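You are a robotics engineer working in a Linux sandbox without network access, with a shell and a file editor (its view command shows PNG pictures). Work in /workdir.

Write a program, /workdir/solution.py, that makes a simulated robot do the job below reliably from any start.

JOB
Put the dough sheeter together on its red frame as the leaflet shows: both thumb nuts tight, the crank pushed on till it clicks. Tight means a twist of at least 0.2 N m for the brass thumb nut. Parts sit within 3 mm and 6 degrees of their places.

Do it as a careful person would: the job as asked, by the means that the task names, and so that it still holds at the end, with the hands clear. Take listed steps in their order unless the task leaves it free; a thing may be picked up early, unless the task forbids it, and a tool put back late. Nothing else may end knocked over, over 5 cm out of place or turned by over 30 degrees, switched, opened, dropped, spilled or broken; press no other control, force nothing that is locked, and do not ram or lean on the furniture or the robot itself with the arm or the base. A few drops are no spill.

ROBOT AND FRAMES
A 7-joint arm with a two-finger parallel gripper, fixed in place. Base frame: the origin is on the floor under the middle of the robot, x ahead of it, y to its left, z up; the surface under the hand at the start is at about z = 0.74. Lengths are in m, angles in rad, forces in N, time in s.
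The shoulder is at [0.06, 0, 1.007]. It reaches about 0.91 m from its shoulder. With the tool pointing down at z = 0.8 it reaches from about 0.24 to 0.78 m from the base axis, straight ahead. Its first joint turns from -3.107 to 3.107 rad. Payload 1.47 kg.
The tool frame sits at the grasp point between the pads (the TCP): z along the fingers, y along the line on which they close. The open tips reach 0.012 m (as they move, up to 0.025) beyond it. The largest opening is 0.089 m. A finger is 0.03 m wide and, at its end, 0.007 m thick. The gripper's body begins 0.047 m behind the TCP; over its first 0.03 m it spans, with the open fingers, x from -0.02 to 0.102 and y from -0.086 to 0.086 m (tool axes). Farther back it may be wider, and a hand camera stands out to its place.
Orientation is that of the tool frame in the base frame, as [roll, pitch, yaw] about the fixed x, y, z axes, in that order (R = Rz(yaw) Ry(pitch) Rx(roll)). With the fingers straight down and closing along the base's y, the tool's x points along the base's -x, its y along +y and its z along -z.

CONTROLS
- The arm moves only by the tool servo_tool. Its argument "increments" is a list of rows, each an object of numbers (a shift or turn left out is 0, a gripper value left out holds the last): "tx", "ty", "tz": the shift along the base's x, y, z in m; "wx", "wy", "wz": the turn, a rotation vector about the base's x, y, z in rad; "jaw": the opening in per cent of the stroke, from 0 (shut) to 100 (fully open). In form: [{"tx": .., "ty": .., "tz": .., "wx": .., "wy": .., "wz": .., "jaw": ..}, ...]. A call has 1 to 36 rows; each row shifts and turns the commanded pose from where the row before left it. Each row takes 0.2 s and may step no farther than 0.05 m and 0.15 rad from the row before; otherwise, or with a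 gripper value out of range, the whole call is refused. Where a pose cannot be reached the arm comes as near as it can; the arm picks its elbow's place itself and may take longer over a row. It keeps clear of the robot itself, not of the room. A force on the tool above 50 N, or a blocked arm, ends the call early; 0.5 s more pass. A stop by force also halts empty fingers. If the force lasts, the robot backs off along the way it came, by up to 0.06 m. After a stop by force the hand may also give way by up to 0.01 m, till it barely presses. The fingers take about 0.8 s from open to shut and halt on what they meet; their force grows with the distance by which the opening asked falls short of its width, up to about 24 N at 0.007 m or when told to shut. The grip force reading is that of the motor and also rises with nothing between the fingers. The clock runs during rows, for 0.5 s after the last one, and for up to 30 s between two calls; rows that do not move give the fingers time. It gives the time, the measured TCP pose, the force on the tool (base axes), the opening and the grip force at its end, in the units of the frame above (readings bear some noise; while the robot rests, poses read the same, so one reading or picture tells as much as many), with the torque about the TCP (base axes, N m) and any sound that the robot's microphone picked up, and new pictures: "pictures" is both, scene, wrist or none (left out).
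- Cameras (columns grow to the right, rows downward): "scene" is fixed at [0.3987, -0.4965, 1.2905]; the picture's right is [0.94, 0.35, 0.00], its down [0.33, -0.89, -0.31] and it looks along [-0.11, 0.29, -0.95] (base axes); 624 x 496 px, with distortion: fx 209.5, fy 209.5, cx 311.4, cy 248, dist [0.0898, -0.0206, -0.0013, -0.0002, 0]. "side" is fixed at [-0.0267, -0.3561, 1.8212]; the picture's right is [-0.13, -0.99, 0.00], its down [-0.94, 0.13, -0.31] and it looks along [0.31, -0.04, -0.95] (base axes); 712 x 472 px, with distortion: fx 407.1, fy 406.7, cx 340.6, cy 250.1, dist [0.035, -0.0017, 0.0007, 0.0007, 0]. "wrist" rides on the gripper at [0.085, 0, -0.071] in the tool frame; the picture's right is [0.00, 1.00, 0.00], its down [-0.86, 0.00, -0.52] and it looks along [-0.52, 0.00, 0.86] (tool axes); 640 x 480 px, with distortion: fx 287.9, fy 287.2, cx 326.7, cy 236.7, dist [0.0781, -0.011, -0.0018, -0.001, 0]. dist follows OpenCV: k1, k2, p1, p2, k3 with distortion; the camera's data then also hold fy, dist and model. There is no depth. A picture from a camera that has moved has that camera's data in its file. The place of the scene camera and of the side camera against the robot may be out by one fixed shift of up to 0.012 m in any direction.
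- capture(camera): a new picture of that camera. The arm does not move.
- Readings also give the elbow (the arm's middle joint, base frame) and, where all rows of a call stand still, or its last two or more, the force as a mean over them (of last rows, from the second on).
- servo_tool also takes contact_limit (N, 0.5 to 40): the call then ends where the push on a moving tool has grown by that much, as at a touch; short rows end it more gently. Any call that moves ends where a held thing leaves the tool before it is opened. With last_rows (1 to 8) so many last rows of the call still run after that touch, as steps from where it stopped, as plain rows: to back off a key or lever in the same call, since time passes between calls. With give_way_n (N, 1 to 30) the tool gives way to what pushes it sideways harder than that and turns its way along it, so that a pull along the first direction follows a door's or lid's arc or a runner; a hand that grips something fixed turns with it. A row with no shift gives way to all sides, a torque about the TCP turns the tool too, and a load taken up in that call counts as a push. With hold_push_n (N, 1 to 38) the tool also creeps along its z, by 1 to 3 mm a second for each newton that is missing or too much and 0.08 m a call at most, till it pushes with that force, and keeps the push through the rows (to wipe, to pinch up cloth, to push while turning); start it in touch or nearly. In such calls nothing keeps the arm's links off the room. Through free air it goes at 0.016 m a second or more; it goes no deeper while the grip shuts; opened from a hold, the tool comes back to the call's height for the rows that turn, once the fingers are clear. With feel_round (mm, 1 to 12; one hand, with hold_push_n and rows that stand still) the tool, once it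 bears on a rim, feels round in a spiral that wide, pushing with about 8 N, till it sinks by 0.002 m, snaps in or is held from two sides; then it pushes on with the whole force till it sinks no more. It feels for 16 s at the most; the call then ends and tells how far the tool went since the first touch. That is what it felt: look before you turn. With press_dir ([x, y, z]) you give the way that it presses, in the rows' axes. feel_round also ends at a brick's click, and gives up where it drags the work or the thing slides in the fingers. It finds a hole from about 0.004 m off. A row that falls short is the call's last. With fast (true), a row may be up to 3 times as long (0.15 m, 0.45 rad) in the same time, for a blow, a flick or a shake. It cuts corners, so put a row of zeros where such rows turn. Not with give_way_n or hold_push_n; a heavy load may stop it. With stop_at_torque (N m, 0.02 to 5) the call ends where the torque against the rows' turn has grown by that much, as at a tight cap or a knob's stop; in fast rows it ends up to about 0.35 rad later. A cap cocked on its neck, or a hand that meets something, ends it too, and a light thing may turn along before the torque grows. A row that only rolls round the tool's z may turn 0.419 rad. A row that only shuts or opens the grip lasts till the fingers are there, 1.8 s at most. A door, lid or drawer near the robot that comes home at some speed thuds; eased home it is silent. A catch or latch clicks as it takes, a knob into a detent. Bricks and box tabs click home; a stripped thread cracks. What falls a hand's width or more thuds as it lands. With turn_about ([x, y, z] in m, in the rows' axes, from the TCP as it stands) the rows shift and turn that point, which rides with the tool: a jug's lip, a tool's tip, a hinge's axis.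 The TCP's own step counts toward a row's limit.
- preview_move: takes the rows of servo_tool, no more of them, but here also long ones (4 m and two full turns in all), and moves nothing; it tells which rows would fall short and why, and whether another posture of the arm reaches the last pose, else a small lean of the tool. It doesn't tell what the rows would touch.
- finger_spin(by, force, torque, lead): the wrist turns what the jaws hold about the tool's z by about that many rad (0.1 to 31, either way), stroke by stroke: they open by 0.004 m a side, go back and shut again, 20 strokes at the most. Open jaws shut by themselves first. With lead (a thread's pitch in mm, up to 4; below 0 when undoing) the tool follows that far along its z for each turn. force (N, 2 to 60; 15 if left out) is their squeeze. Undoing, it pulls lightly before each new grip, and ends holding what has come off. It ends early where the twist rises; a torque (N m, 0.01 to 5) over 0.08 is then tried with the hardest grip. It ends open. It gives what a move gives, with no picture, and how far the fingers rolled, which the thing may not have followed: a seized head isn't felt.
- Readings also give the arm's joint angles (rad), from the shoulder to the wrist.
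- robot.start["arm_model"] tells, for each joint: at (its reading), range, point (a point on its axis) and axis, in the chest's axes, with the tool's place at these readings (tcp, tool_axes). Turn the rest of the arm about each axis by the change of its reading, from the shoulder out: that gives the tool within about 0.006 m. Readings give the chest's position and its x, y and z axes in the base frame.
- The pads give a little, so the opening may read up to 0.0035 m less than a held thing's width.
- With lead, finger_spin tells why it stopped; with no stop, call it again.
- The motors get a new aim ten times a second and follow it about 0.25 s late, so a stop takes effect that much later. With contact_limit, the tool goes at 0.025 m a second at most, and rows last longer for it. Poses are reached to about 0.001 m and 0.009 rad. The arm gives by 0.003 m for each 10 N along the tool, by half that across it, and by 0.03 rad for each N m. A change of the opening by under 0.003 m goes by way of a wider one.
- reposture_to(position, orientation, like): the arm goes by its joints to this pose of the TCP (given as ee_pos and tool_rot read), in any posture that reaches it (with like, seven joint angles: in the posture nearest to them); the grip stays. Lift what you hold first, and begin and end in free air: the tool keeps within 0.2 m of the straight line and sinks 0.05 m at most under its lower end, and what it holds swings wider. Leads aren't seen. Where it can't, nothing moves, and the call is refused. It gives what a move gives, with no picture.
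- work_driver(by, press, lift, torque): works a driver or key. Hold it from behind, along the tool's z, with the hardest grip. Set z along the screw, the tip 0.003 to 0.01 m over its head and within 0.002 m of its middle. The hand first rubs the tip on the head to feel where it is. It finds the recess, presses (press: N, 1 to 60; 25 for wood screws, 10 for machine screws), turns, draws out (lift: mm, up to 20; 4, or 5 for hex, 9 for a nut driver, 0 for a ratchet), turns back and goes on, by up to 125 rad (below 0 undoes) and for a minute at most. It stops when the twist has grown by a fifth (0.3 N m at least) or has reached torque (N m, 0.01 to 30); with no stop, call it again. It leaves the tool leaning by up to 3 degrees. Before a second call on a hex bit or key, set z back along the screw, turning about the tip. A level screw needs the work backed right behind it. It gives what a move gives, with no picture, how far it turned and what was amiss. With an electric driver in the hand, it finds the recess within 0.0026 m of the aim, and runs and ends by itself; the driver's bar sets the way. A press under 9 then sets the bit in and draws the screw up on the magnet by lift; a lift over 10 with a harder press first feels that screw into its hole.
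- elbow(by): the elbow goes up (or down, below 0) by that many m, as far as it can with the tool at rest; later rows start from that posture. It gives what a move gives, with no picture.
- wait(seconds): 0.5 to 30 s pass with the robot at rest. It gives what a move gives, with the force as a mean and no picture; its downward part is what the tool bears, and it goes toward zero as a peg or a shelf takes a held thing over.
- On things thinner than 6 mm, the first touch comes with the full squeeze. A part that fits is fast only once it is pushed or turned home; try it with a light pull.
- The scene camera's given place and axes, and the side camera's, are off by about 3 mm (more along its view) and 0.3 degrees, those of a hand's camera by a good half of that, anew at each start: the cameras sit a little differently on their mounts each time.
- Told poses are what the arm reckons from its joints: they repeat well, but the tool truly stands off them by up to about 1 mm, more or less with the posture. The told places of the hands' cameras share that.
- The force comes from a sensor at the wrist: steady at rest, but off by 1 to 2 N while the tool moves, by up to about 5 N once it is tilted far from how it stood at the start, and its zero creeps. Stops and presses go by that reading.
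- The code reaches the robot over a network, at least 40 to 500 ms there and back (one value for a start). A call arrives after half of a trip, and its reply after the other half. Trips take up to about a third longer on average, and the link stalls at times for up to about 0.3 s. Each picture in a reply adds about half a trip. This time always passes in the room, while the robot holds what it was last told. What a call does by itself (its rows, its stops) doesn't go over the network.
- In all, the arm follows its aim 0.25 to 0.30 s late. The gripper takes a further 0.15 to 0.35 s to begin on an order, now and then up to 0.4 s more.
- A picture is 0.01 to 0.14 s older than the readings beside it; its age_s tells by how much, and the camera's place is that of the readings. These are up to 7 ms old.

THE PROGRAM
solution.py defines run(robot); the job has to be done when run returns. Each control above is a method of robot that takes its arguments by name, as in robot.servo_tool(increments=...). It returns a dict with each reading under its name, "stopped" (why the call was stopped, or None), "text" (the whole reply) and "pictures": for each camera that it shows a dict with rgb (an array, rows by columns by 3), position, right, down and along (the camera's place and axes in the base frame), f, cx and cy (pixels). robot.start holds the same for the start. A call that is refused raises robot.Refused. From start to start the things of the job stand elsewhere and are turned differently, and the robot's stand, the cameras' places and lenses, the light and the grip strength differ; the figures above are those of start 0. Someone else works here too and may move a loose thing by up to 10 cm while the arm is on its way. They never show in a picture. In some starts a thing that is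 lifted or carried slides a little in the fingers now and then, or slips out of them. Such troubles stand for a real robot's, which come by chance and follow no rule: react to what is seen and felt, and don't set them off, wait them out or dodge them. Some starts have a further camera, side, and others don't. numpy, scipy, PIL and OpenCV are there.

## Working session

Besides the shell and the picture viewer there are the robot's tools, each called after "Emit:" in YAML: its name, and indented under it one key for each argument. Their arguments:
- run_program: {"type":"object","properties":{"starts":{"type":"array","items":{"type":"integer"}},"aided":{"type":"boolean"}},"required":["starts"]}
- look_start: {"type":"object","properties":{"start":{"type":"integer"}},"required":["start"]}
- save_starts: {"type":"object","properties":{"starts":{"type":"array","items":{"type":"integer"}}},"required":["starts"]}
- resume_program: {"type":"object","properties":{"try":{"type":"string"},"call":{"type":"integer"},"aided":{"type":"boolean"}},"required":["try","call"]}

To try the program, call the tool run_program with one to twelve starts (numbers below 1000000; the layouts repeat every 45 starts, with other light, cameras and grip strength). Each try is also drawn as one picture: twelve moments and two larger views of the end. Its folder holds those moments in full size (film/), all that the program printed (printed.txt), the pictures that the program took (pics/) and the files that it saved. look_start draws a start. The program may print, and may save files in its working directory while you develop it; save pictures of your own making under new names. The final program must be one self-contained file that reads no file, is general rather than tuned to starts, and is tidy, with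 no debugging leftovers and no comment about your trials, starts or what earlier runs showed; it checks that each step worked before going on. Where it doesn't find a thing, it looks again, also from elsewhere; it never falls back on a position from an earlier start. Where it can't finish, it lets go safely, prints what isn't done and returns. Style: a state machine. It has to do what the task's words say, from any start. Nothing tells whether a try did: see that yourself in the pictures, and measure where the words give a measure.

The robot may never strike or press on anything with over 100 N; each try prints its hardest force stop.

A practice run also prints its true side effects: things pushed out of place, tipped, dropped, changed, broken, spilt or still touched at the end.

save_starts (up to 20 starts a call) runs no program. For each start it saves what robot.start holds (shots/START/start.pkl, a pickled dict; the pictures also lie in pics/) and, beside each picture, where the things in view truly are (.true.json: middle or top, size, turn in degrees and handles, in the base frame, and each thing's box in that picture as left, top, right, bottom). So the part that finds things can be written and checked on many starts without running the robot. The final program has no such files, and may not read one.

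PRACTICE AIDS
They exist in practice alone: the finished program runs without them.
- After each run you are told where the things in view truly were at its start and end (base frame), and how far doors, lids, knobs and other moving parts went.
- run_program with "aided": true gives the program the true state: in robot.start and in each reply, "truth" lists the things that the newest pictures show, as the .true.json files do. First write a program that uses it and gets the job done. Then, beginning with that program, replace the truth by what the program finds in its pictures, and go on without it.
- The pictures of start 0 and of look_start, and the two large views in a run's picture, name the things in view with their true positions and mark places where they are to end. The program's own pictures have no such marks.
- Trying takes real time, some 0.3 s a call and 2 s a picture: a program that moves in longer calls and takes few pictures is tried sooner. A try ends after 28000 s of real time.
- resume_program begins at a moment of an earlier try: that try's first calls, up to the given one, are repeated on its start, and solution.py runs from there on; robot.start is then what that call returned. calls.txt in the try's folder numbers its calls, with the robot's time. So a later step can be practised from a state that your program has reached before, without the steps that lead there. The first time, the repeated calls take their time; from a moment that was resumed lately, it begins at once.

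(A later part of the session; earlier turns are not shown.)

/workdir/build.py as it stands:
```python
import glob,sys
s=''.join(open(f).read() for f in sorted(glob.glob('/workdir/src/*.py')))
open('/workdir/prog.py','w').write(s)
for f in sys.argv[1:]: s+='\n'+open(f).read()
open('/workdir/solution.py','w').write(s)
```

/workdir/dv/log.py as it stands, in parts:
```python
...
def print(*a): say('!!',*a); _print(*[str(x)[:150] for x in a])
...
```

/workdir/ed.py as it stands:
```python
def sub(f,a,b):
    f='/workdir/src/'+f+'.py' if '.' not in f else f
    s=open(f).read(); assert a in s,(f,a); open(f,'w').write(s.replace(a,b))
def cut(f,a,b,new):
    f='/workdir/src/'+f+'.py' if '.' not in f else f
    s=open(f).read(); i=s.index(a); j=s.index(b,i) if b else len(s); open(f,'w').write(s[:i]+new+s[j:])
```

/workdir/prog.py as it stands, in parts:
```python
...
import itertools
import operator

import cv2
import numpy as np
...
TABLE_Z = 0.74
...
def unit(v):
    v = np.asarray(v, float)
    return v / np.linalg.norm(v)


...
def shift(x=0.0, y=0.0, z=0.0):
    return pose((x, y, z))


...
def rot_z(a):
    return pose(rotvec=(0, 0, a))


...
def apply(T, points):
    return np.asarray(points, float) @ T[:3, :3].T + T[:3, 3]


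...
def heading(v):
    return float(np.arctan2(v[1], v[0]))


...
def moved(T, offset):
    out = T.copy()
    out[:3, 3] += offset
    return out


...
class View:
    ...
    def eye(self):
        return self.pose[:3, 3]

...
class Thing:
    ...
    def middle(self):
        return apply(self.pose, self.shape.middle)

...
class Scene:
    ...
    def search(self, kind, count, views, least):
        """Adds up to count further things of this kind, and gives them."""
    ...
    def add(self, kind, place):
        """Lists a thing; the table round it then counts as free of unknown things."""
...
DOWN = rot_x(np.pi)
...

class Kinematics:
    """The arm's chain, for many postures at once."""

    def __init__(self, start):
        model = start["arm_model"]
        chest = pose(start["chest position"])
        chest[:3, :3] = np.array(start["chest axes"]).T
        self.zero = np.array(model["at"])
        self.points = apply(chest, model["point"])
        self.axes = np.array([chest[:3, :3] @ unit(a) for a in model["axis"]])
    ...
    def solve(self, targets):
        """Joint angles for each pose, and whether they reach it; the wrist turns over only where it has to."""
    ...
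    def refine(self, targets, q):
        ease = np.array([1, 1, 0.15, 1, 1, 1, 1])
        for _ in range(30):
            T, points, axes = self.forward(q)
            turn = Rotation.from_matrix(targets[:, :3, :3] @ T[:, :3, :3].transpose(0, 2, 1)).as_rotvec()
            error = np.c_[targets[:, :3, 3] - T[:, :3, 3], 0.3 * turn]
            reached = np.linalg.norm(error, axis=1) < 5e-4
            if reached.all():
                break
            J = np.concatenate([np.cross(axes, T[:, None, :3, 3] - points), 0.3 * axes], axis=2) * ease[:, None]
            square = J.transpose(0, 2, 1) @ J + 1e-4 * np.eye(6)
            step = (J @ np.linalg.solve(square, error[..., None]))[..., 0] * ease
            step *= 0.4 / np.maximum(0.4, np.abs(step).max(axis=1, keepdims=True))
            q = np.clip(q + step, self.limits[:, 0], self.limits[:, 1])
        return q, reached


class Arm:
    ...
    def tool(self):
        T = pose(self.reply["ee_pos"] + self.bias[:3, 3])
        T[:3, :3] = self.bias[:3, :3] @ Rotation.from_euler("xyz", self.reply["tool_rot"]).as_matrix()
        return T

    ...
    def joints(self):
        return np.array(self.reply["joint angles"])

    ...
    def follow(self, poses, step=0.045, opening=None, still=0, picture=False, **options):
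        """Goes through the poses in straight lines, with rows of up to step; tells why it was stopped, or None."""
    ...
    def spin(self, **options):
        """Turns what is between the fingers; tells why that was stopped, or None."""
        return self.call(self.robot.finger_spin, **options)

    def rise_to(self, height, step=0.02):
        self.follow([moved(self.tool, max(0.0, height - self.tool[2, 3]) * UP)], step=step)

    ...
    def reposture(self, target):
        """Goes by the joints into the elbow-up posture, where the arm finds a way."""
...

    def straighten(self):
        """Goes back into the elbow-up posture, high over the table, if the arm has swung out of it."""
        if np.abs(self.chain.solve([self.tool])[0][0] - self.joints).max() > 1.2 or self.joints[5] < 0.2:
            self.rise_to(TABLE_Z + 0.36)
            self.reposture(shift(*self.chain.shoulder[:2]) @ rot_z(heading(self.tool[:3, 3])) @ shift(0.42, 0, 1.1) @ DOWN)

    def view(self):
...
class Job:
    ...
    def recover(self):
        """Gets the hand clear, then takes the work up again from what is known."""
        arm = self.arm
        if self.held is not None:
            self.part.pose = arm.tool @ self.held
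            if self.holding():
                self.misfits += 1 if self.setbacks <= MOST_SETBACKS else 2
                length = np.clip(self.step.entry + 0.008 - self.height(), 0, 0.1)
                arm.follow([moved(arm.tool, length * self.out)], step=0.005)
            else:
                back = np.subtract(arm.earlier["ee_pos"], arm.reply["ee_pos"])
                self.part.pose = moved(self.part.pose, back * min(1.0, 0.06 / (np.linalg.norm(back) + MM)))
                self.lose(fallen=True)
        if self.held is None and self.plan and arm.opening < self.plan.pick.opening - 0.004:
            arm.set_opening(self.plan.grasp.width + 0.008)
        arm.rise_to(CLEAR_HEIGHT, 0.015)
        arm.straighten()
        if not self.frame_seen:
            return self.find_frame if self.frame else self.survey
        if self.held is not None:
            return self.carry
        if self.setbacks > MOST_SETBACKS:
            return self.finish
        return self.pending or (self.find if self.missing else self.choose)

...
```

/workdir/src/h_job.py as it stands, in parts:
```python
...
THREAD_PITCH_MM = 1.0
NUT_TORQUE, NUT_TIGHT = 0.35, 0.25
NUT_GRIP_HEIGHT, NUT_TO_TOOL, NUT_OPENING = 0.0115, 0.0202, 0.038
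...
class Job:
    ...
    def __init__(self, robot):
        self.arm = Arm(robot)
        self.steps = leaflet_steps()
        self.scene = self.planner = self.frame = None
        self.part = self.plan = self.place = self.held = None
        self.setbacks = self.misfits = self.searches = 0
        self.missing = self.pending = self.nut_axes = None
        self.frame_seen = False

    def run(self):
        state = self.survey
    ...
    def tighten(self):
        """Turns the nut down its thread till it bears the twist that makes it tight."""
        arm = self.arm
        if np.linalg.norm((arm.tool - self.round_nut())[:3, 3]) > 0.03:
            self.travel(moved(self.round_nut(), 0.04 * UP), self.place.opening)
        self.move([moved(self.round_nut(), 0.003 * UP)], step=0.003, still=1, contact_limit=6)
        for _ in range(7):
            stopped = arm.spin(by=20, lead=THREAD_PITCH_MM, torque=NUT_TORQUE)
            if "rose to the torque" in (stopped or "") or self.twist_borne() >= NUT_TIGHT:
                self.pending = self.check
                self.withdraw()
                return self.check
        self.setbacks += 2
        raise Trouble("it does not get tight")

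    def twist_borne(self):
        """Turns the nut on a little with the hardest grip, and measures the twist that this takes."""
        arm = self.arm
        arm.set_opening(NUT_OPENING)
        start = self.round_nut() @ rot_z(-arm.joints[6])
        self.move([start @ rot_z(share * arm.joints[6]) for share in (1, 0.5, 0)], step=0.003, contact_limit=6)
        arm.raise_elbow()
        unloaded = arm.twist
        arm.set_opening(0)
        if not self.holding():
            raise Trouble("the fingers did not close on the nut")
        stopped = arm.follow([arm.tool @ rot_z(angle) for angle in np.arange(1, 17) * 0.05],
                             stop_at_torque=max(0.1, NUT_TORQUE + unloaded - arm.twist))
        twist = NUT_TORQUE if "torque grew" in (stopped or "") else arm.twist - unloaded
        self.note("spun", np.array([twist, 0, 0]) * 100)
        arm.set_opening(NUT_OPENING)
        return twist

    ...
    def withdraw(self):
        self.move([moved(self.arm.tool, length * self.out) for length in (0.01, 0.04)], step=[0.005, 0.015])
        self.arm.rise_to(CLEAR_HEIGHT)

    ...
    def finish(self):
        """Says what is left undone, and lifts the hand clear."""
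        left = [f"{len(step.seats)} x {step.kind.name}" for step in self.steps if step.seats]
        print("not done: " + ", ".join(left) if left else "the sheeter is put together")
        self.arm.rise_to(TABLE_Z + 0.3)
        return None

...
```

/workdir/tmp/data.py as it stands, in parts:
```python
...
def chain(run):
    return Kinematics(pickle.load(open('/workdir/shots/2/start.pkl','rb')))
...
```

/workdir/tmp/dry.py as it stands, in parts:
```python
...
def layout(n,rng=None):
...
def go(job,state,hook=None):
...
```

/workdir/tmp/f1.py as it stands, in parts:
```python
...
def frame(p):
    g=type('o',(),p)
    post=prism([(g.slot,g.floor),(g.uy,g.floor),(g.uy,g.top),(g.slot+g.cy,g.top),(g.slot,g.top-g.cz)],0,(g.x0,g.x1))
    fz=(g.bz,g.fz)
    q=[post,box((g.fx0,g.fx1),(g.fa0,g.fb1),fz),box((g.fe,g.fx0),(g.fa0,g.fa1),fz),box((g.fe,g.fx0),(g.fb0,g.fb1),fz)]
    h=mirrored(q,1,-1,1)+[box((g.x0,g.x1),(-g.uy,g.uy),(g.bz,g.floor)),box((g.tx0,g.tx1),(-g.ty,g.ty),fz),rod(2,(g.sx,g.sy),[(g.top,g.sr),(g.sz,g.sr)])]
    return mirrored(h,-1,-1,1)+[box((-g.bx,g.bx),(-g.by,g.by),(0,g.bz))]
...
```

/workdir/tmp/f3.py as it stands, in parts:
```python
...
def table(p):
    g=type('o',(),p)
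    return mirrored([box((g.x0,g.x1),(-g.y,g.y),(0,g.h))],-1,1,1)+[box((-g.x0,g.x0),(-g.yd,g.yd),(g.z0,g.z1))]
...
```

```bash
cd /workdir; python3 - <<'E'
from ed import *
sub('f_arm','''            square = J.transpose(0, 2, 1) @ J + 1e-4 * np.eye(6)
            step = (J @ np.linalg.solve(square, error[..., None]))[..., 0] * ease
''','''            step = damped_steps(J, error) * ease
            stretched = (q[:, 3] <= self.limits[3, 0]) & (step[:, 3] < 0)
            if stretched.any():
                J[:, 3] = 0
                step[stretched] = damped_steps(J[stretched], error[stretched]) * ease
''')
sub('f_arm','''class Kinematics:
''','''def damped_steps(J, error):
    return (J @ np.linalg.solve(J.transpose(0, 2, 1) @ J + 1e-4 * np.eye(6), error[..., None]))[..., 0]


class Kinematics:
''')
sub('f_arm','''    def straighten(self):
        """Goes back into the elbow-up posture, high over the table, if the arm has swung out of it."""
        if np.abs(self.chain.solve([self.tool])[0][0] - self.joints).max() > 1.2 or self.joints[5] < 0.2:
            self.rise_to(TABLE_Z + 0.36)
            self.reposture(shift(*self.chain.shoulder[:2]) @ rot_z(heading(self.tool[:3, 3])) @ shift(0.42, 0, 1.1) @ DOWN)
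''','''    def twisted(self):
        """Whether the arm has swung out of its elbow-up posture."""
        return np.abs(self.chain.solve([self.tool])[0][0] - self.joints).max() > 1.2 or self.joints[5] < 0.2

    def straighten(self):
        """Goes back into the elbow-up posture, high over the table."""
        self.rise_to(TABLE_Z + 0.36)
        self.reposture(shift(*self.chain.shoulder[:2]) @ rot_z(heading(self.tool[:3, 3])) @ shift(0.42, 0, 1.1) @ DOWN)
''')
sub('h_job','''        arm.straighten()
''','''        if arm.twisted() or self.held is None and self.setbacks % 4 == 0:
            arm.straighten()
''')
E
python3 build.py; OMP_NUM_THREADS=1 python3 tmp/r3.py; cat tmp/dry.py
```

```text
!! [0.52 0.54 0.94] 0.06 0.04
[0.52 0.54 0.94] 0.05956759881457011 0.0389
0 [ 0.87  0.95 -0.    0.72 -0.    1.4   0.45] [False] [-2.56  1.25  0.6   3.64  7.48 -0.  ] [('leaflet', 20)]
0.03 [ 0.87  0.91 -0.    0.72 -0.    1.43  0.45] [False] [-6.84  3.33  1.96  9.83 20.2  -0.  ] [('leaflet', 20)]
0.06 [ 0.87  0.87 -0.    0.72 -0.    1.46  0.45] [False] [-11.61   5.65   3.93  16.92  34.78  -0.  ] [('leaflet', 20)]
0.1 [ 0.87  0.81 -0.    0.72 -0.    1.49  0.45] [False] [-18.64   9.07   7.6   27.7   56.96  -0.01] [('leaflet', 20)]
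0.2 [ 0.87  0.68 -0.    0.72  0.    1.55  0.45] [False] [-38.63  18.78  22.56  60.8  125.06  -0.01] [('leaflet', 20)]
[0.73 0.17 0.86] (array([[ 0.25,  0.9 , -0.  ,  1.  , -0.  ,  1.24, -0.96]]), array([ True]))
# kinematic dry run of the state machine: no physics, perfect vision
from data import *
import prog as S, time, sys
NAMES=dict(frame=FRAME,tray=TRAY,drive=DRIVE,idler=IDLER,white=WHITE,blue=BLUE,table=FEED,bridge=BRIDGE,nut=NUT,crank=CRANK)
class Fake:
    Refused=KeyError
    def __init__(s,n):
        s.start=pickle.load(open(f'/workdir/shots/{n}/start.pkl','rb')); s.ch=Kinematics(s.start); s.T=toolof(s.start); s.w=0.089; s.job=None; s.short=0
    def reply(s,stopped=None):
        q=s.ch.solve([s.T])[0][0]
        return {'ee_pos':s.T[:3,3].copy(),'tool_rot':Rotation.from_matrix(s.T[:3,:3]).as_euler('xyz'),'joint angles':q,'gripper_width':s.w,'ft_torque':[0,0,s.__dict__.get('tq',0)],'stopped':stopped,'text':'heard: snap','pictures':{}}
    def servo_tool(s,increments,**k):
        for r in increments:
            p=s.T[:3,3]+[r.get(a,0) for a in('tx','ty','tz')]; s.T=pose(rotvec=[r.get(a,0) for a in('wx','wy','wz')])@s.T; s.T[:3,3]=p
            if 'jaw' in r: s.w=r['jaw']*0.00089 or s.job.plan.grasp.width
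        q,ok=s.ch.solve([s.T]); s.tq=0.3*('stop_at_torque' in k)
        if not ok[0]:
            F=s.ch.forward(q)[0][0]; e=np.linalg.norm((F-s.T)[:3,3])
            if e>0.008: s.T=F; s.short+=1
        return s.reply()
    def reposture_to(s,position,orientation,like):
        s.T=pose(position); s.T[:3,:3]=Rotation.from_euler('xyz',orientation).as_matrix(); return s.reply()
    def elbow(s,by): return s.reply()
    def finger_spin(s,**k):
        s.T=moved(s.T,(s.job.part.pose[2,3]+NUT_TO_TOOL-s.T[2,3])*UP); return s.reply('rose to the torque')
Arm.view=lambda s:None
class Dry(Job):
    note=lambda *a:None
    def see_held(s,v): s.part.pose=s.arm.tool@s.held
    def see_frame(s,v): pass
    def check(s): return s.tick_off
    def find(s):
        s.msg.append('LOST'); return None
def layout(n,rng=None):
    r=Fake(n); job=r.job=Dry(r); job.msg=[]
    sc=job.scene=Scene.__new__(Scene); sc.things=[]; sc.log=[]; sc.top=np.zeros(MAP_SIZE[::-1],np.uint8)
    tr=truth(n); xs=[T[0,3] for k,T in tr]
    a,b=((np.array([min(0.29,min(xs)-0.05),-0.62])-MAP_CORNER)/MAP_CELL).astype(int),((np.array([0.95,0.65])-MAP_CORNER)/MAP_CELL).astype(int)
    sc.top[a[1]:b[1],a[0]:b[0]]=1; sc.bare=sc.top.copy()
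    for k,T in sorted(tr,key=lambda t:t[0]!='frame'): sc.add(NAMES[k],T)
    job.frame=f=sc.things[0]; job.frame_seen=True
    b=heading(f.middle); u=np.array([np.cos(b),np.sin(b),0])
    for d in np.arange(0.1,0.3,0.005):
        L=moved(shift(*f.middle[:2],TABLE_Z)@rot_z(b),d*u)
        if all(gap(LEAFLET.shape,L,t.shape,t.pose,0.03)>0.024 for t in sc.things): sc.add(LEAFLET,L); break
    R=[t for t in sc.things if t.kind in(DRIVE,IDLER)]
    if len(R)==2:
        c=(R[0].pose[:3,3]+R[1].pose[:3,3])/2; sc.add(REST,shift(*c[:2],TABLE_Z)@rot_z(heading(R[0].pose[:3,0])))
    job.planner=Planner(job.arm.chain,sc)
    sc.look_closely=lambda part,v:(0.5,part.pose)
    sc.long_end=lambda p,v:(0.5,p.pose)
    return job
def go(job,state,hook=None):
    S.print=lambda *a:job.msg.append('!'+' '.join(map(str,a)))
    while state:
        name=state.__name__
        if hook: state=hook(job,state) or state
        state=job.advance(state)
        if name=='choose' and job.plan and state==job.approach:
            p=job.plan; job.msg.append(f"{job.part.kind.name.split()[0][:3]}{'*' if p.place.goal.seat is None else ''}{'SQ' if job.planner.squeeze else ''}{p.cost:.1f}/{np.degrees(tilt_of(p.pick.tool)):.0f}/{np.degrees(tilt_of(p.place.tool)):.0f}")
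        if job.setbacks>3: break
    return ' '.join(job.msg)
if __name__=='__main__':
    for n in map(int,sys.argv[1:]):
        t=time.time(); job=layout(n); print(n,len(job.scene.things),go(job,job.choose_crank_side),'short',job.arm.robot.short,f'{time.time()-t:.0f}s',flush=True)
```

Emit:
save_starts:
  starts: [20,21,22,23,24,25]

```text
shots/20: start.pkl, pics/000_scene.true.json, pics/000_wrist.true.json, pics/000_side.true.json
shots/21: start.pkl, pics/000_scene.true.json, pics/000_wrist.true.json, pics/000_side.true.json
shots/22: start.pkl, pics/000_scene.true.json, pics/000_wrist.true.json, pics/000_side.true.json
shots/23: start.pkl, pics/000_scene.true.json, pics/000_wrist.true.json, pics/000_side.true.json
shots/24: start.pkl, pics/000_scene.true.json, pics/000_wrist.true.json, pics/000_side.true.json
shots/25: start.pkl, pics/000_scene.true.json, pics/000_wrist.true.json, pics/000_side.true.json
```

```bash
cd /workdir; python3 - <<'E'
from ed import *
sub('a_head','import operator\n','import operator\nimport re\n')
sub('h_job','NUT_TORQUE, NUT_TIGHT = 0.35, 0.25','NUT_TORQUE, NUT_TRIAL, NUT_TIGHT = 0.35, 0.28, 0.25')
cut('h_job','        for _ in range(7):\n            stopped = arm.spin','    def twist_borne(self):','''        if any(self.spin_nut() >= NUT_TIGHT or self.twist_borne() >= NUT_TIGHT for _ in range(6)):
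            self.doubtful.discard(self.part)
        else:
            self.doubtful.add(self.part)
            self.setbacks += 2
        self.pending = self.check
        self.withdraw()
        return self.check

    def spin_nut(self):
        """Spins the nut on; gives the twist that stopped it, or 0."""
        stopped = self.arm.spin(by=20, lead=THREAD_PITCH_MM, torque=NUT_TORQUE) or ""
        slipping = re.search(r"at about (\\d+\\.\\d+) N m", stopped)
        return NUT_TORQUE if "rose to the torque" in stopped else float(slipping[1]) if slipping else 0.0

''')
sub('h_job','''        stopped = arm.follow([arm.tool @ rot_z(angle) for angle in np.arange(1, 17) * 0.05],
                             stop_at_torque=max(0.1, NUT_TORQUE + unloaded - arm.twist))
        twist = NUT_TORQUE if''','''        stopped = arm.follow([arm.tool @ rot_z(angle) for angle in np.arange(1, 25) * 0.05],
                             stop_at_torque=max(0.1, NUT_TRIAL + unloaded - arm.twist))
        twist = NUT_TRIAL if''')
sub('h_job','''        self.frame_seen = False

    def run''','''        self.frame_seen, self.doubtful = False, set()

    def run''')
sub('h_job','''        print("not done: "''','''        left += ["a thumb nut is screwed down, but its twist could not be confirmed" for _ in self.doubtful]
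        print("not done: "''')
E
sed -i 's/s.job.part.pose\[2,3\]+NUT_TO_TOOL/s.job.part.pose[2,3]+0.0317/' tmp/dry.py
python3 build.py; grep -n "def tighten" -A48 src/h_job.py; cd tmp; cat data.py | head -40; (OMP_NUM_THREADS=1 timeout 280 python3 dry.py 24 21 & OMP_NUM_THREADS=1 timeout 280 python3 dry.py 25 0; wait)
```

```text
532:    def tighten(self):
533-        """Turns the nut down its thread till it bears the twist that makes it tight."""
534-        arm = self.arm
535-        if np.linalg.norm((arm.tool - self.round_nut())[:3, 3]) > 0.03:
536-            self.travel(moved(self.round_nut(), 0.04 * UP), self.place.opening)
537-        self.move([moved(self.round_nut(), 0.003 * UP)], step=0.003, still=1, contact_limit=6)
538-        if any(self.spin_nut() >= NUT_TIGHT or self.twist_borne() >= NUT_TIGHT for _ in range(6)):
539-            self.doubtful.discard(self.part)
540-        else:
541-            self.doubtful.add(self.part)
542-            self.setbacks += 2
543-        self.pending = self.check
544-        self.withdraw()
545-        return self.check
546-
547-    def spin_nut(self):
548-        """Spins the nut on; gives the twist that stopped it, or 0."""
549-        stopped = self.arm.spin(by=20, lead=THREAD_PITCH_MM, torque=NUT_TORQUE) or ""
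550-        slipping = re.search(r"at about (\d+\.\d+) N m", stopped)
551-        return NUT_TORQUE if "rose to the torque" in stopped else float(slipping[1]) if slipping else 0.0
552-
553-    def twist_borne(self):
554-        """Turns the nut on a little with the hardest grip, and measures the twist that this takes."""
555-        arm = self.arm
556-        arm.set_opening(NUT_OPENING)
557-        start = self.round_nut() @ rot_z(-arm.joints[6])
558-        self.move([start @ rot_z(share * arm.joints[6]) for share in (1, 0.5, 0)], step=0.003, contact_limit=6)
559-        arm.raise_elbow()
560-        unloaded = arm.twist
561-        arm.set_opening(0)
562-        if not self.holding():
563-            raise Trouble("the fingers did not close on the nut")
564-        stopped = arm.follow([arm.tool @ rot_z(angle) for angle in np.arange(1, 25) * 0.05],
565-                             stop_at_torque=max(0.1, NUT_TRIAL + unloaded - arm.twist))
566-        twist = NUT_TRIAL if "torque grew" in (stopped or "") else arm.twist - unloaded
567-        self.note("spun", np.array([twist, 0, 0]) * 100)
568-        arm.set_opening(NUT_OPENING)
569-        return twist
570-
571-    def push_on(self):
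572-        """Pushes the crank onto the roller's end till it clicks."""
573-        entry, self.arm.sounds = self.step.entry, ""
574-        self.lower([entry + 0.002, -0.004], [0.003, 0.001], 5)
575-        if not self.clicked() and 0.004 < self.height() < entry + 0.005:
576-            self.feel(6)
577-        for limit in (8, 15):
578-            if not self.clicked() and self.height() < entry - 0.003:
579-                self.lower([-0.006], 0.001, limit)
580-        if not self.clicked() and not self.holds_fast():
import sys; sys.path.insert(0,'/workdir')
from prog import *
import pickle,json,glob
STARTS=[0,1,2,3,6,7,8,9,10,11,12,13]
def toolof(r):
    T=pose(r['ee_pos']); T[:3,:3]=Rotation.from_euler('xyz',r['tool_rot']).as_matrix(); return T
def viewof(r,err=np.eye(4)): return View(r['pictures']['wrist'],err,toolof(r),r['gripper_width'])
def survey(s):
    st,log=pickle.load(open(sorted(glob.glob(f'/workdir/runs/*_start{s}/survey.pkl'))[-1],'rb'))
    return st,[viewof(r) for r in log]
def truth(s):
    best={}
    L=max((json.load(open(f))['things'] for f in glob.glob(f'/workdir/shots/{s}/pics/*.true.json')),key=len)
    out=[]
    for t in L:
        n=t['name']; c=t['centre']; T=pose((c[0],c[1],0.74),(0,0,np.radians(t['yaw'])))
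        k={'sheeter frame':'frame','crumb tray':'tray','long drive roller':'drive','short roller':'idler','white bearing block':'white','blue gap block':'blue','feed table':'table','top bridge':'bridge','brass thumb nut':'nut','crank':'crank'}[n]
        if k=='white' and t['tilt']>90: T=T@shift(0,0,0.02)@rot_x(np.pi)
        if k=='crank': T=T@shift(-0.02)
        if k=='drive': T=T@rot_z(-np.pi/2)@shift(-0.011,0,0.0227)
        if k=='idler': T=T@rot_z(-np.pi/2)@shift(0,0,0.0227)
        out.append((k,T))
    return out
SH=dict(frame=Shape(frame_solids()),tray=Shape(tray_solids()),drive=Shape(roller_solids(True)),idler=Shape(roller_solids(False)),white=Shape(block_solids(20,False),1),blue=Shape(block_solids(31.5,True),1),table=Shape(table_solids()),bridge=Shape(bridge_solids()),nut=Shape(nut_solids(),1),crank=Shape(crank_solids(),1.5))
def overlay(v,items,k=1,box=None,gain=1):
    im=np.clip(v.image*gain,0,255).astype(np.uint8); x0,y0=0,0
    if box is not None: x0,y0,x1,y1=box; im=im[y0:y1,x0:x1]
    im=cv2.resize(im,None,fx=k,fy=k,interpolation=cv2.INTER_CUBIC)
    for it in items:
        S,T=it[:2]; px=v.outline(S,T,it[2] if len(it)>2 else ())[1]
        for p in px:
            q=(p-[x0,y0]+0.5)*k-0.5; cv2.circle(im,(int(q[0]*16),int(q[1]*16)),8,(0,255,0),-1,cv2.LINE_AA,4)
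    return im
def save(ims,cols,f='/workdir/tmp/a.png'):
    ims=list(ims)
    while len(ims)%cols: ims.append(ims[0]*0)
    cv2.imwrite(f,np.vstack([np.hstack(ims[i:i+cols]) for i in range(0,len(ims),cols)])[...,::-1])
np.set_printoptions(precision=2,suppress=True,linewidth=200)
KINDS={k.name:k for k in (FRAME,LEAFLET,REST,TIN,TRAY,WHITE,BLUE,DRIVE,IDLER,FEED,BRIDGE,NUT,CRANK)}
def dump(run):
25 18 cru3.0/0/0 whi2.0/10/10 whi2.9/0/0 lon1.6/10/16 blu0.6/0/0 blu1.2/10/10 sho0.5/10/10 whi2.7/10/10 whi2.7/10/10 fee0.8/0/0 fee0.8/0/0 top0.5/0/0 thu0.0/0/0 thu0.5/10/10 cra6.7/40/50 !the sheeter is put together short 0 31s
24 18 cru1.9/0/0 whi2.0/0/0 whi4.5/30/30 lon0.7/10/16 blu0.7/0/0 blu3.4/30/30 sho1.2/10/10 whi2.4/20/20 whi*5.9/0/0 whi4.0/30/30 fee0.9/0/0 fee1.0/0/0 top*2.0/10/10 top0.9/0/0 thu0.1/0/0 thu1.3/10/10 cra*8.3/0/0 cra7.9/30/60 !the sheeter is put together short 0 46s
0 18 cru3.3/0/0 whi1.5/0/0 whi1.9/0/0 lon1.7/10/10 blu0.7/10/10 blu2.0/10/10 sho0.1/0/0 whi2.4/20/20 whi2.5/0/0 fee0.8/0/0 fee1.0/0/0 top2.5/10/10 thu0.2/10/10 thu0.4/10/10 cra4.8/40/50 !the sheeter is put together short 0 42s
21 18 cru3.1/0/0 whi1.5/0/0 whi4.7/30/30 lon1.4/0/12 blu0.7/0/0 blu1.4/10/10 sho0.2/0/0 whi2.4/20/20 whi2.4/20/20 fee0.8/0/0 fee1.0/0/0 top5.0/30/30 thu0.0/0/0 thu0.0/0/0 cra*5.7/10/10 cra5.5/40/50 !the sheeter is put together short 1 40s
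```

```bash
cd /workdir; cat > tmp/far.py <<'E'
import dry
from dry import *
base=dry.truth
for n in range(26):
    try:
        f=[T for k,T in base(n) if k=='frame'][0]; print(n,round(np.hypot(*f[:2,3]),3),[round(float(np.hypot(*(apply(f,p)[:2]-[0.06,0]))),3) for p in ([.08,-.023,0],[-.08,.023,0])],end='; ')
    except Exception as e: pass
print(flush=True)
for n,d,turn in ((24,0.02,0),(24,0.0,1.57),(25,0.05,0),(25,0.04,1.57),(0,0.08,0),(3,0.11,0),(21,0.11,0),(23,0.1,0.8),(24,0.02,0.8),(24,0.02,-0.6)):
    def shifted(n):
        tr=base(n); f=[T for k,T in tr if k=='frame'][0]; u=unit((f[:3,3]-[0.06,0,0])*[1,1,0])
        return [(k,moved(T,d*u)@rot_z(turn) if k=='frame' else T) for k,T in tr]
    dry.truth=shifted
    t=time.time(); job=layout(n); print(n,d,turn,round(np.hypot(*(job.frame.middle[:2]-[0.06,0])),3),go(job,job.choose_crank_side),'short',job.arm.robot.short,f'{time.time()-t:.0f}s',flush=True)
E
cp prog.py tmp/prog_far.py; cd tmp; (OMP_NUM_THREADS=1 nohup nice python3 far.py > far.txt 2>&1 &); sleep 8; cat far.txt; cd ..; python3 build.py dv/log.py
```

```text
0 0.599 [0.516, 0.6]; 1 0.56 [0.492, 0.522]; 2 0.488 [0.426, 0.445]; 3 0.586 [0.609, 0.443]; 6 0.577 [0.44, 0.595]; 7 0.538 [0.555, 0.405]; 8 0.618 [0.609, 0.52]; 9 0.494 [0.389, 0.491]; 10 0.674 [0.633, 0.606]; 11 0.589 [0.454, 0.606]; 12 0.609 [0.561, 0.551]; 13 0.652 [0.557, 0.64]; 14 0.589 [0.502, 0.568]; 15 0.546 [0.441, 0.541]; 16 0.541 [0.476, 0.501]; 17 0.548 [0.577, 0.43]; 18 0.555 [0.574, 0.418]; 19 0.592 [0.508, 0.568]; 20 0.509 [0.497, 0.417]; 21 0.595 [0.534, 0.55]; 22 0.508 [0.432, 0.478]; 23 0.601 [0.503, 0.589]; 24 0.68 [0.714, 0.575]; 25 0.653 [0.635, 0.562]; 
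```

Emit:
run_program:
  starts: [24,69,26,27,28,29,30,31]

```text
start 24: the program ran to its end; ended at 1445 s after 347 calls; force stops 0; side effects: none; picture: runs/046_start24/film.png
truly, at the start (base frame, m): sheeter frame middle [0.443, 0.516, 0.81], turned 36.0 degrees; crumb tray middle [0.703, 0.017, 0.749], turned 128.0 degrees; long drive roller middle [0.223, 0.687, 0.763], turned 16.0 degrees; short roller middle [0.289, 0.718, 0.763], turned 16.0 degrees; white bearing block middle [0.48, 0.314, 0.75], turned -51.0 degrees; white bearing block middle [0.543, 0.297, 0.75], turned -55.0 degrees; blue gap block middle [0.602, 0.261, 0.756], turned -34.0 degrees; feed table middle [0.22, 0.435, 0.781], turned -170.0 degrees; white bearing block middle [0.538, 0.405, 0.75], turned 153.0 degrees; white bearing block middle [0.714, 0.242, 0.75], turned -30.0 degrees; blue gap block middle [0.435, 0.189, 0.756], turned 14.0 degrees; feed table middle [0.138, 0.619, 0.781], turned -45.0 degrees; top bridge middle [0.69, 0.388, 0.755], turned -56.0 degrees; brass thumb nut middle [0.527, 0.113, 0.748], turned 89.0 degrees; brass thumb nut middle [0.683, 0.194, 0.748], turned -117.0 degrees; crank middle [0.745, 0.162, 0.771], turned 161.0 degrees
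truly, at the end (base frame, m): sheeter frame middle [0.443, 0.516, 0.81], turned 36.0 degrees; crumb tray middle [0.443, 0.517, 0.761], turned -144.0 degrees; long drive roller middle [0.435, 0.511, 0.804], turned -54.0 degrees; short roller middle [0.443, 0.517, 0.835], turned -53.0 degrees; white bearing block middle [0.508, 0.564, 0.794], turned -144.0 degrees; white bearing block middle [0.379, 0.47, 0.845], turned 36.0 degrees; blue gap block middle [0.378, 0.469, 0.82], turned 36.0 degrees; feed table middle [0.412, 0.557, 0.793], turned -144.0 degrees; white bearing block middle [0.379, 0.469, 0.794], turned 36.0 degrees; white bearing block middle [0.508, 0.564, 0.845], turned -144.0 degrees; blue gap block middle [0.508, 0.564, 0.82], turned -144.0 degrees; feed table middle [0.472, 0.476, 0.793], turned 36.0 degrees; top bridge middle [0.443, 0.518, 0.871], turned 36.0 degrees; brass thumb nut middle [0.521, 0.545, 0.872], turned -21.0 degrees; brass thumb nut middle [0.365, 0.488, 0.872], turned -33.0 degrees; crank middle [0.339, 0.44, 0.783], turned 116.0 degrees
blue block, grasp: the fingers did not close on the part
blue block, approach: it is not where it was
the sheeter is put together
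left: [('crank', 0)]

start 69: the program ran to its end; ended at 1221 s after 340 calls; force stops 0; side effects: none; picture: runs/046_start69/film.png
truly, at the start (base frame, m): sheeter frame middle [0.443, 0.516, 0.81], turned 36.0 degrees; crumb tray middle [0.703, 0.017, 0.749], turned 128.0 degrees; long drive roller middle [0.223, 0.687, 0.763], turned 16.0 degrees; short roller middle [0.289, 0.718, 0.763], turned 16.0 degrees; white bearing block middle [0.48, 0.314, 0.75], turned -51.0 degrees; white bearing block middle [0.543, 0.297, 0.75], turned -55.0 degrees; blue gap block middle [0.602, 0.261, 0.756], turned -34.0 degrees; feed table middle [0.22, 0.435, 0.781], turned -170.0 degrees; white bearing block middle [0.538, 0.405, 0.75], turned 153.0 degrees; white bearing block middle [0.714, 0.242, 0.75], turned -30.0 degrees; blue gap block middle [0.435, 0.189, 0.756], turned 14.0 degrees; feed table middle [0.138, 0.619, 0.781], turned -45.0 degrees; top bridge middle [0.69, 0.388, 0.755], turned -56.0 degrees; brass thumb nut middle [0.527, 0.113, 0.748], turned 89.0 degrees; brass thumb nut middle [0.683, 0.194, 0.748], turned -117.0 degrees; crank middle [0.745, 0.161, 0.771], turned 161.0 degrees
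truly, at the end (base frame, m): sheeter frame middle [0.443, 0.516, 0.81], turned 36.0 degrees; crumb tray middle [0.444, 0.517, 0.761], turned -144.0 degrees; long drive roller middle [0.435, 0.511, 0.804], turned -54.0 degrees; short roller middle [0.444, 0.517, 0.835], turned -54.0 degrees; white bearing block middle [0.508, 0.564, 0.794], turned -144.0 degrees; white bearing block middle [0.379, 0.47, 0.845], turned 36.0 degrees; blue gap block middle [0.378, 0.469, 0.82], turned 36.0 degrees; feed table middle [0.413, 0.557, 0.793], turned -144.0 degrees; white bearing block middle [0.379, 0.47, 0.794], turned 36.0 degrees; white bearing block middle [0.508, 0.564, 0.845], turned -144.0 degrees; blue gap block middle [0.508, 0.564, 0.82], turned -144.0 degrees; feed table middle [0.472, 0.476, 0.793], turned 36.0 degrees; top bridge middle [0.443, 0.516, 0.871], turned 36.0 degrees; brass thumb nut middle [0.521, 0.545, 0.872], turned -22.0 degrees; brass thumb nut middle [0.365, 0.488, 0.872], turned -40.0 degrees; crank middle [0.338, 0.441, 0.783], turned -51.0 degrees
white block, approach: it is not where it was
the sheeter is put together
left: [('crank', 0)]

start 26: the program ran to its end; ended at 1217 s after 315 calls; force stops 0; side effects: none; picture: runs/046_start26/film.png
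truly, at the start (base frame, m): sheeter frame middle [0.475, 0.388, 0.81], turned 44.0 degrees; crumb tray middle [0.318, 0.26, 0.749], turned 160.0 degrees; long drive roller middle [0.219, 0.592, 0.763], turned 45.0 degrees; short roller middle [0.262, 0.651, 0.763], turned 45.0 degrees; white bearing block middle [0.491, 0.08, 0.75], turned -63.0 degrees; white bearing block middle [0.593, 0.064, 0.75], turned -29.0 degrees; blue gap block middle [0.745, -0.003, 0.756], turned -119.0 degrees; feed table middle [0.213, 0.351, 0.781], turned 72.0 degrees; white bearing block middle [0.493, 0.192, 0.75], turned -111.0 degrees; white bearing block middle [0.57, -0.02, 0.75], turned -38.0 degrees; blue gap block middle [0.503, -0.008, 0.756], turned 152.0 degrees; feed table middle [0.055, 0.57, 0.781], turned 22.0 degrees; top bridge middle [0.687, 0.157, 0.755], turned 148.0 degrees; brass thumb nut middle [0.602, 0.264, 0.748], turned -100.0 degrees; brass thumb nut middle [0.838, 0.191, 0.748], turned 35.0 degrees; crank middle [0.375, 0.106, 0.771], turned 46.0 degrees
truly, at the end (base frame, m): sheeter frame middle [0.475, 0.388, 0.81], turned 44.0 degrees; crumb tray middle [0.476, 0.389, 0.761], turned -136.0 degrees; long drive roller middle [0.468, 0.381, 0.804], turned -47.0 degrees; short roller middle [0.476, 0.389, 0.835], turned -46.0 degrees; white bearing block middle [0.417, 0.333, 0.794], turned -137.0 degrees; white bearing block middle [0.417, 0.333, 0.845], turned -136.0 degrees; blue gap block middle [0.534, 0.444, 0.82], turned -136.0 degrees; feed table middle [0.441, 0.424, 0.793], turned 44.0 degrees; white bearing block middle [0.534, 0.443, 0.794], turned 44.0 degrees; white bearing block middle [0.534, 0.443, 0.845], turned -137.0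 degrees; blue gap block middle [0.418, 0.333, 0.82], turned 43.0 degrees; feed table middle [0.51, 0.352, 0.793], turned -136.0 degrees; top bridge middle [0.476, 0.388, 0.871], turned -136.0 degrees; brass thumb nut middle [0.401, 0.35, 0.872], turned -114.0 degrees; brass thumb nut middle [0.549, 0.427, 0.872], turned 69.0 degrees; crank middle [0.382, 0.299, 0.783], turned -46.0 degrees
the sheeter is put together
left: [('crank', 0)]

start 27: the program ran to its end; ended at 1617 s after 429 calls; force stops 0; side effects: sheeter crank is still touched; picture: runs/046_start27/film.png
truly, at the start (base frame, m): sheeter frame middle [0.467, -0.022, 0.81], turned -176.0 degrees; crumb tray middle [0.279, -0.37, 0.749], turned -81.0 degrees; long drive roller middle [0.522, 0.22, 0.763], turned 2.0 degrees; short roller middle [0.593, 0.233, 0.763], turned 2.0 degrees; white bearing block middle [0.302, -0.514, 0.75], turned 84.0 degrees; white bearing block middle [0.373, -0.327, 0.75], turned -91.0 degrees; blue gap block middle [0.366, -0.512, 0.756], turned -131.0 degrees; feed table middle [0.296, 0.141, 0.781], turned 162.0 degrees; white bearing block middle [0.26, -0.138, 0.75], turned 179.0 degrees; white bearing block middle [0.357, -0.428, 0.75], turned -70.0 degrees; blue gap block middle [0.316, -0.264, 0.756], turned -85.0 degrees; feed table middle [0.438, 0.218, 0.781], turned -82.0 degrees; top bridge middle [0.461, -0.351, 0.755], turned 100.0 degrees; brass thumb nut middle [0.271, -0.041, 0.748], turned -164.0 degrees; brass thumb nut middle [0.378, -0.236, 0.748], turned -5.0 degrees; crank middle [0.474, -0.165, 0.771], turned -178.0 degrees
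truly, at the end (base frame, m): sheeter frame middle [0.467, -0.022, 0.81], turned -176.0 degrees; crumb tray middle [0.468, -0.021, 0.761], turned 4.0 degrees; long drive roller middle [0.457, -0.023, 0.804], turned -86.0 degrees; short roller middle [0.468, -0.022, 0.835], turned -86.0 degrees; white bearing block middle [0.547, -0.016, 0.794], turned -176.0 degrees; white bearing block middle [0.547, -0.017, 0.845], turned -176.0 degrees; blue gap block middle [0.387, -0.027, 0.82], turned -176.0 degrees; feed table middle [0.464, 0.029, 0.793], turned -176.0 degrees; white bearing block middle [0.387, -0.027, 0.794], turned -176.0 degrees; white bearing block middle [0.387, -0.028, 0.845], turned -176.0 degrees; blue gap block middle [0.547, -0.016, 0.82], turned 4.0 degrees; feed table middle [0.471, -0.071, 0.793], turned -176.0 degrees; top bridge middle [0.468, -0.022, 0.871], turned -176.0 degrees; brass thumb nut middle [0.386, -0.004, 0.872], turned -124.0 degrees; brass thumb nut middle [0.548, -0.039, 0.872], turned -52.0 degrees; crank middle [0.454, -0.257, 0.811], turned -161.0 degrees
white block, carry: stopped in row 10: the held thing left the tool; the commanded pose is now the measured one
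white block, check: it does not sit in its seat
white block, approach: it lies otherwise than it seemed
white block, approach: it is not where it was
crank, grasp: stopped in row 14: the force on the tool changed by as much as was asked; the commanded pose now lies on the row's line, as far along as
crank, carry: the arm finds no way to fold
crank, carry: the arm finds no way to fold
crank, carry: the arm finds no way to fold
crank, carry: the arm finds no way to fold
crank, carry: the arm finds no way to fold
crank, carry: the arm finds no way to fold
crank, carry: the arm finds no way to fold
left: [('crank', 1)]

start 28: the program ran to its end; ended at 1295 s after 323 calls; force stops 0; side effects: none; picture: runs/046_start28/film.png
truly, at the start (base frame, m): sheeter frame middle [0.501, 0.035, 0.81], turned -87.0 degrees; crumb tray middle [0.336, -0.225, 0.749], turned 147.0 degrees; long drive roller middle [0.579, 0.298, 0.763], turned 29.0 degrees; short roller middle [0.637, 0.342, 0.763], turned 29.0 degrees; white bearing block middle [0.466, -0.298, 0.75], turned 36.0 degrees; white bearing block middle [0.475, -0.234, 0.75], turned -104.0 degrees; blue gap block middle [0.531, -0.165, 0.756], turned -10.0 degrees; feed table middle [0.343, 0.205, 0.781], turned 109.0 degrees; white bearing block middle [0.604, -0.145, 0.75], turned -145.0 degrees; white bearing block middle [0.336, -0.386, 0.75], turned -64.0 degrees; blue gap block middle [0.431, -0.478, 0.756], turned -11.0 degrees; feed table middle [0.377, 0.412, 0.781], turned 42.0 degrees; top bridge middle [0.571, -0.45, 0.755], turned 53.0 degrees; brass thumb nut middle [0.413, -0.133, 0.748], turned -40.0 degrees; brass thumb nut middle [0.344, -0.313, 0.748], turned -179.0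 degrees; crank middle [0.643, -0.046, 0.771], turned -151.0 degrees
truly, at the end (base frame, m): sheeter frame middle [0.5, 0.035, 0.81], turned -87.0 degrees; crumb tray middle [0.502, 0.036, 0.761], turned -87.0 degrees; long drive roller middle [0.5, 0.045, 0.804], turned -177.0 degrees; short roller middle [0.5, 0.035, 0.835], turned 3.0 degrees; white bearing block middle [0.496, 0.115, 0.794], turned 94.0 degrees; white bearing block middle [0.505, -0.045, 0.845], turned -87.0 degrees; blue gap block middle [0.496, 0.115, 0.82], turned 94.0 degrees; feed table middle [0.55, 0.038, 0.793], turned 94.0 degrees; white bearing block middle [0.505, -0.045, 0.794], turned -87.0 degrees; white bearing block middle [0.496, 0.115, 0.845], turned -87.0 degrees; blue gap block middle [0.505, -0.045, 0.82], turned 93.0 degrees; feed table middle [0.451, 0.032, 0.793], turned -87.0 degrees; top bridge middle [0.501, 0.035, 0.871], turned -87.0 degrees; brass thumb nut middle [0.482, -0.046, 0.872], turned -56.0 degrees; brass thumb nut middle [0.519, 0.116, 0.872], turned -118.0 degrees; crank middle [0.493, 0.164, 0.783], turned -2.0 degrees
the sheeter is put together
left: [('crank', 0)]

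start 29: the program ran to its end; ended at 493 s after 134 calls; force stops 0; side effects: none; picture: runs/046_start29/film.png
truly, at the start (base frame, m): sheeter frame middle [0.709, 0.009, 0.81], turned -179.0 degrees; crumb tray middle [0.515, -0.212, 0.749], turned 92.0 degrees; long drive roller middle [0.63, 0.255, 0.763], turned -7.0 degrees; short roller middle [0.702, 0.257, 0.763], turned -7.0 degrees; white bearing block middle [0.575, -0.129, 0.75], turned -122.0 degrees; white bearing block middle [0.504, -0.308, 0.75], turned -65.0 degrees; blue gap block middle [0.519, 0.026, 0.756], turned 140.0 degrees; feed table middle [0.509, 0.179, 0.781], turned 10.0 degrees; white bearing block middle [0.819, -0.282, 0.75], turned -10.0 degrees; white bearing block middle [0.573, -0.419, 0.75], turned -64.0 degrees; blue gap block middle [0.481, -0.427, 0.756], turned 2.0 degrees; feed table middle [0.472, 0.355, 0.781], turned 164.0 degrees; top bridge middle [0.69, -0.233, 0.755], turned 89.0 degrees; brass thumb nut middle [0.698, -0.431, 0.748], turned 111.0 degrees; brass thumb nut middle [0.644, -0.501, 0.748], turned -44.0 degrees; crank middle [0.577, -0.226, 0.771], turned 79.0 degrees
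truly, at the end (base frame, m): sheeter frame middle [0.709, 0.009, 0.81], turned -179.0 degrees; crumb tray middle [0.71, 0.009, 0.761], turned -179.0 degrees; long drive roller middle [0.63, 0.255, 0.763], turned -7.0 degrees; short roller middle [0.702, 0.257, 0.763], turned -7.0 degrees; white bearing block middle [0.63, 0.007, 0.794], turned -179.0 degrees; white bearing block middle [0.504, -0.308, 0.75], turned -65.0 degrees; blue gap block middle [0.519, 0.026, 0.756], turned 140.0 degrees; feed table middle [0.509, 0.179, 0.781], turned 10.0 degrees; white bearing block middle [0.819, -0.282, 0.75], turned -10.0 degrees; white bearing block middle [0.573, -0.419, 0.75], turned -64.0 degrees; blue gap block middle [0.481, -0.427, 0.756], turned 2.0 degrees; feed table middle [0.472, 0.355, 0.781], turned 164.0 degrees; top bridge middle [0.69, -0.233, 0.755], turned 89.0 degrees; brass thumb nut middle [0.698, -0.431, 0.748], turned 111.0 degrees; brass thumb nut middle [0.644, -0.501, 0.748], turned -44.0 degrees; crank middle [0.577, -0.226, 0.771], turned 79.0 degrees
white block, choose: the hand finds no way to take it
white block, choose: the hand finds no way to take it
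white block, choose: the hand finds no way to take it
white block, choose: the hand finds no way to take it
white block, choose: the hand finds no way to take it
white block, choose: the hand finds no way to take it
the white block is nowhere to be seen where the hand can take it
not done: 1 x white block, 1 x long drive roller, 2 x blue block, 1 x short roller, 2 x white block, 2 x feed table, 1 x top bridge, 2 x thumb nut, 1 
left: [('white block', 1), ('long drive roller', 1)]

start 30: the program ran to its end; ended at 541 s after 141 calls; force stops 0; side effects: none; picture: runs/046_start30/film.png
truly, at the start (base frame, m): sheeter frame middle [0.691, 0.155, 0.81], turned 12.0 degrees; crumb tray middle [0.46, 0.001, 0.749], turned 71.0 degrees; long drive roller middle [0.623, 0.424, 0.763], turned -16.0 degrees; short roller middle [0.695, 0.415, 0.763], turned -16.0 degrees; white bearing block middle [0.435, 0.244, 0.75], turned -170.0 degrees; white bearing block middle [0.562, -0.145, 0.75], turned -83.0 degrees; blue gap block middle [0.444, -0.193, 0.756], turned 141.0 degrees; feed table middle [0.488, 0.368, 0.781], turned 126.0 degrees; white bearing block middle [0.665, -0.337, 0.75], turned 177.0 degrees; white bearing block middle [0.52, -0.199, 0.75], turned -101.0 degrees; blue gap block middle [0.507, -0.334, 0.756], turned 176.0 degrees; feed table middle [0.468, 0.524, 0.781], turned 107.0 degrees; top bridge middle [0.76, -0.2, 0.755], turned -5.0 degrees; brass thumb nut middle [0.533, 0.011, 0.748], turned 121.0 degrees; brass thumb nut middle [0.427, -0.107, 0.748], turned 163.0 degrees; crank middle [0.568, -0.072, 0.771], turned 146.0 degrees
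truly, at the end (base frame, m): sheeter frame middle [0.691, 0.155, 0.81], turned 12.0 degrees; crumb tray middle [0.692, 0.156, 0.761], turned 12.0 degrees; long drive roller middle [0.623, 0.424, 0.763], turned -16.0 degrees; short roller middle [0.695, 0.415, 0.763], turned -16.0 degrees; white bearing block middle [0.435, 0.244, 0.75], turned -170.0 degrees; white bearing block middle [0.562, -0.145, 0.75], turned -83.0 degrees; blue gap block middle [0.444, -0.193, 0.756], turned 141.0 degrees; feed table middle [0.488, 0.368, 0.781], turned 126.0 degrees; white bearing block middle [0.614, 0.138, 0.794], turned -168.0 degrees; white bearing block middle [0.52, -0.199, 0.75], turned -101.0 degrees; blue gap block middle [0.507, -0.334, 0.756], turned 176.0 degrees; feed table middle [0.468, 0.524, 0.781], turned 107.0 degrees; top bridge middle [0.76, -0.2, 0.755], turned -5.0 degrees; brass thumb nut middle [0.533, 0.011, 0.748], turned 121.0 degrees; brass thumb nut middle [0.427, -0.107, 0.748], turned 163.0 degrees; crank middle [0.568, -0.072, 0.771], turned 146.0 degrees
white block, choose: the hand finds no way to take it
white block, choose: the hand finds no way to take it
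white block, choose: the hand finds no way to take it
white block, choose: the hand finds no way to take it
white block, choose: the hand finds no way to take it
the white block is nowhere to be seen where the hand can take it
not done: 1 x white block, 1 x long drive roller, 2 x blue block, 1 x short roller, 2 x white block, 2 x feed table, 1 x top bridge, 2 x thumb nut, 1 
left: [('white block', 1), ('long drive roller', 1)]

start 31: the program ran to its end; ended at 1299 s after 330 calls; force stops 0; side effects: none; picture: runs/046_start31/film.png
truly, at the start (base frame, m): sheeter frame middle [0.6, -0.029, 0.81], turned -12.0 degrees; crumb tray middle [0.355, -0.158, 0.749], turned -22.0 degrees; long drive roller middle [0.604, 0.228, 0.763], turned 16.0 degrees; short roller middle [0.67, 0.259, 0.763], turned 16.0 degrees; white bearing block middle [0.409, 0.05, 0.75], turned -86.0 degrees; white bearing block middle [0.466, -0.239, 0.75], turned -55.0 degrees; blue gap block middle [0.506, -0.432, 0.756], turned -131.0 degrees; feed table middle [0.412, 0.186, 0.781], turned 101.0 degrees; white bearing block middle [0.475, -0.311, 0.75], turned 32.0 degrees; white bearing block middle [0.376, -0.238, 0.75], turned -89.0 degrees; blue gap block middle [0.454, -0.186, 0.756], turned 100.0 degrees; feed table middle [0.461, 0.33, 0.781], turned 30.0 degrees; top bridge middle [0.617, -0.323, 0.755], turned -94.0 degrees; brass thumb nut middle [0.532, -0.214, 0.748], turned -171.0 degrees; brass thumb nut middle [0.717, -0.216, 0.748], turned -31.0 degrees; crank middle [0.578, -0.47, 0.771], turned 40.0 degrees
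truly, at the end (base frame, m): sheeter frame middle [0.6, -0.029, 0.81], turned -12.0 degrees; crumb tray middle [0.601, -0.029, 0.761], turned -12.0 degrees; long drive roller middle [0.591, -0.027, 0.804], turned -102.0 degrees; short roller middle [0.601, -0.028, 0.835], turned -102.0 degrees; white bearing block middle [0.522, -0.012, 0.794], turned 167.0 degrees; white bearing block middle [0.679, -0.045, 0.845], turned -12.0 degrees; blue gap block middle [0.522, -0.012, 0.82], turned -12.0 degrees; feed table middle [0.589, -0.077, 0.793], turned 168.0 degrees; white bearing block middle [0.679, -0.046, 0.794], turned 168.0 degrees; white bearing block middle [0.522, -0.012, 0.845], turned -12.0 degrees; blue gap block middle [0.679, -0.045, 0.82], turned 168.0 degrees; feed table middle [0.611, 0.02, 0.793], turned -12.0 degrees; top bridge middle [0.6, -0.029, 0.871], turned -12.0 degrees; brass thumb nut middle [0.527, 0.01, 0.872], turned -167.0 degrees; brass thumb nut middle [0.673, -0.068, 0.872], turned -44.0 degrees; crank middle [0.474, -0.001, 0.783], turned 58.0 degrees
blue block, approach: it is not where it was
the sheeter is put together
left: [('crank', 0)]
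```

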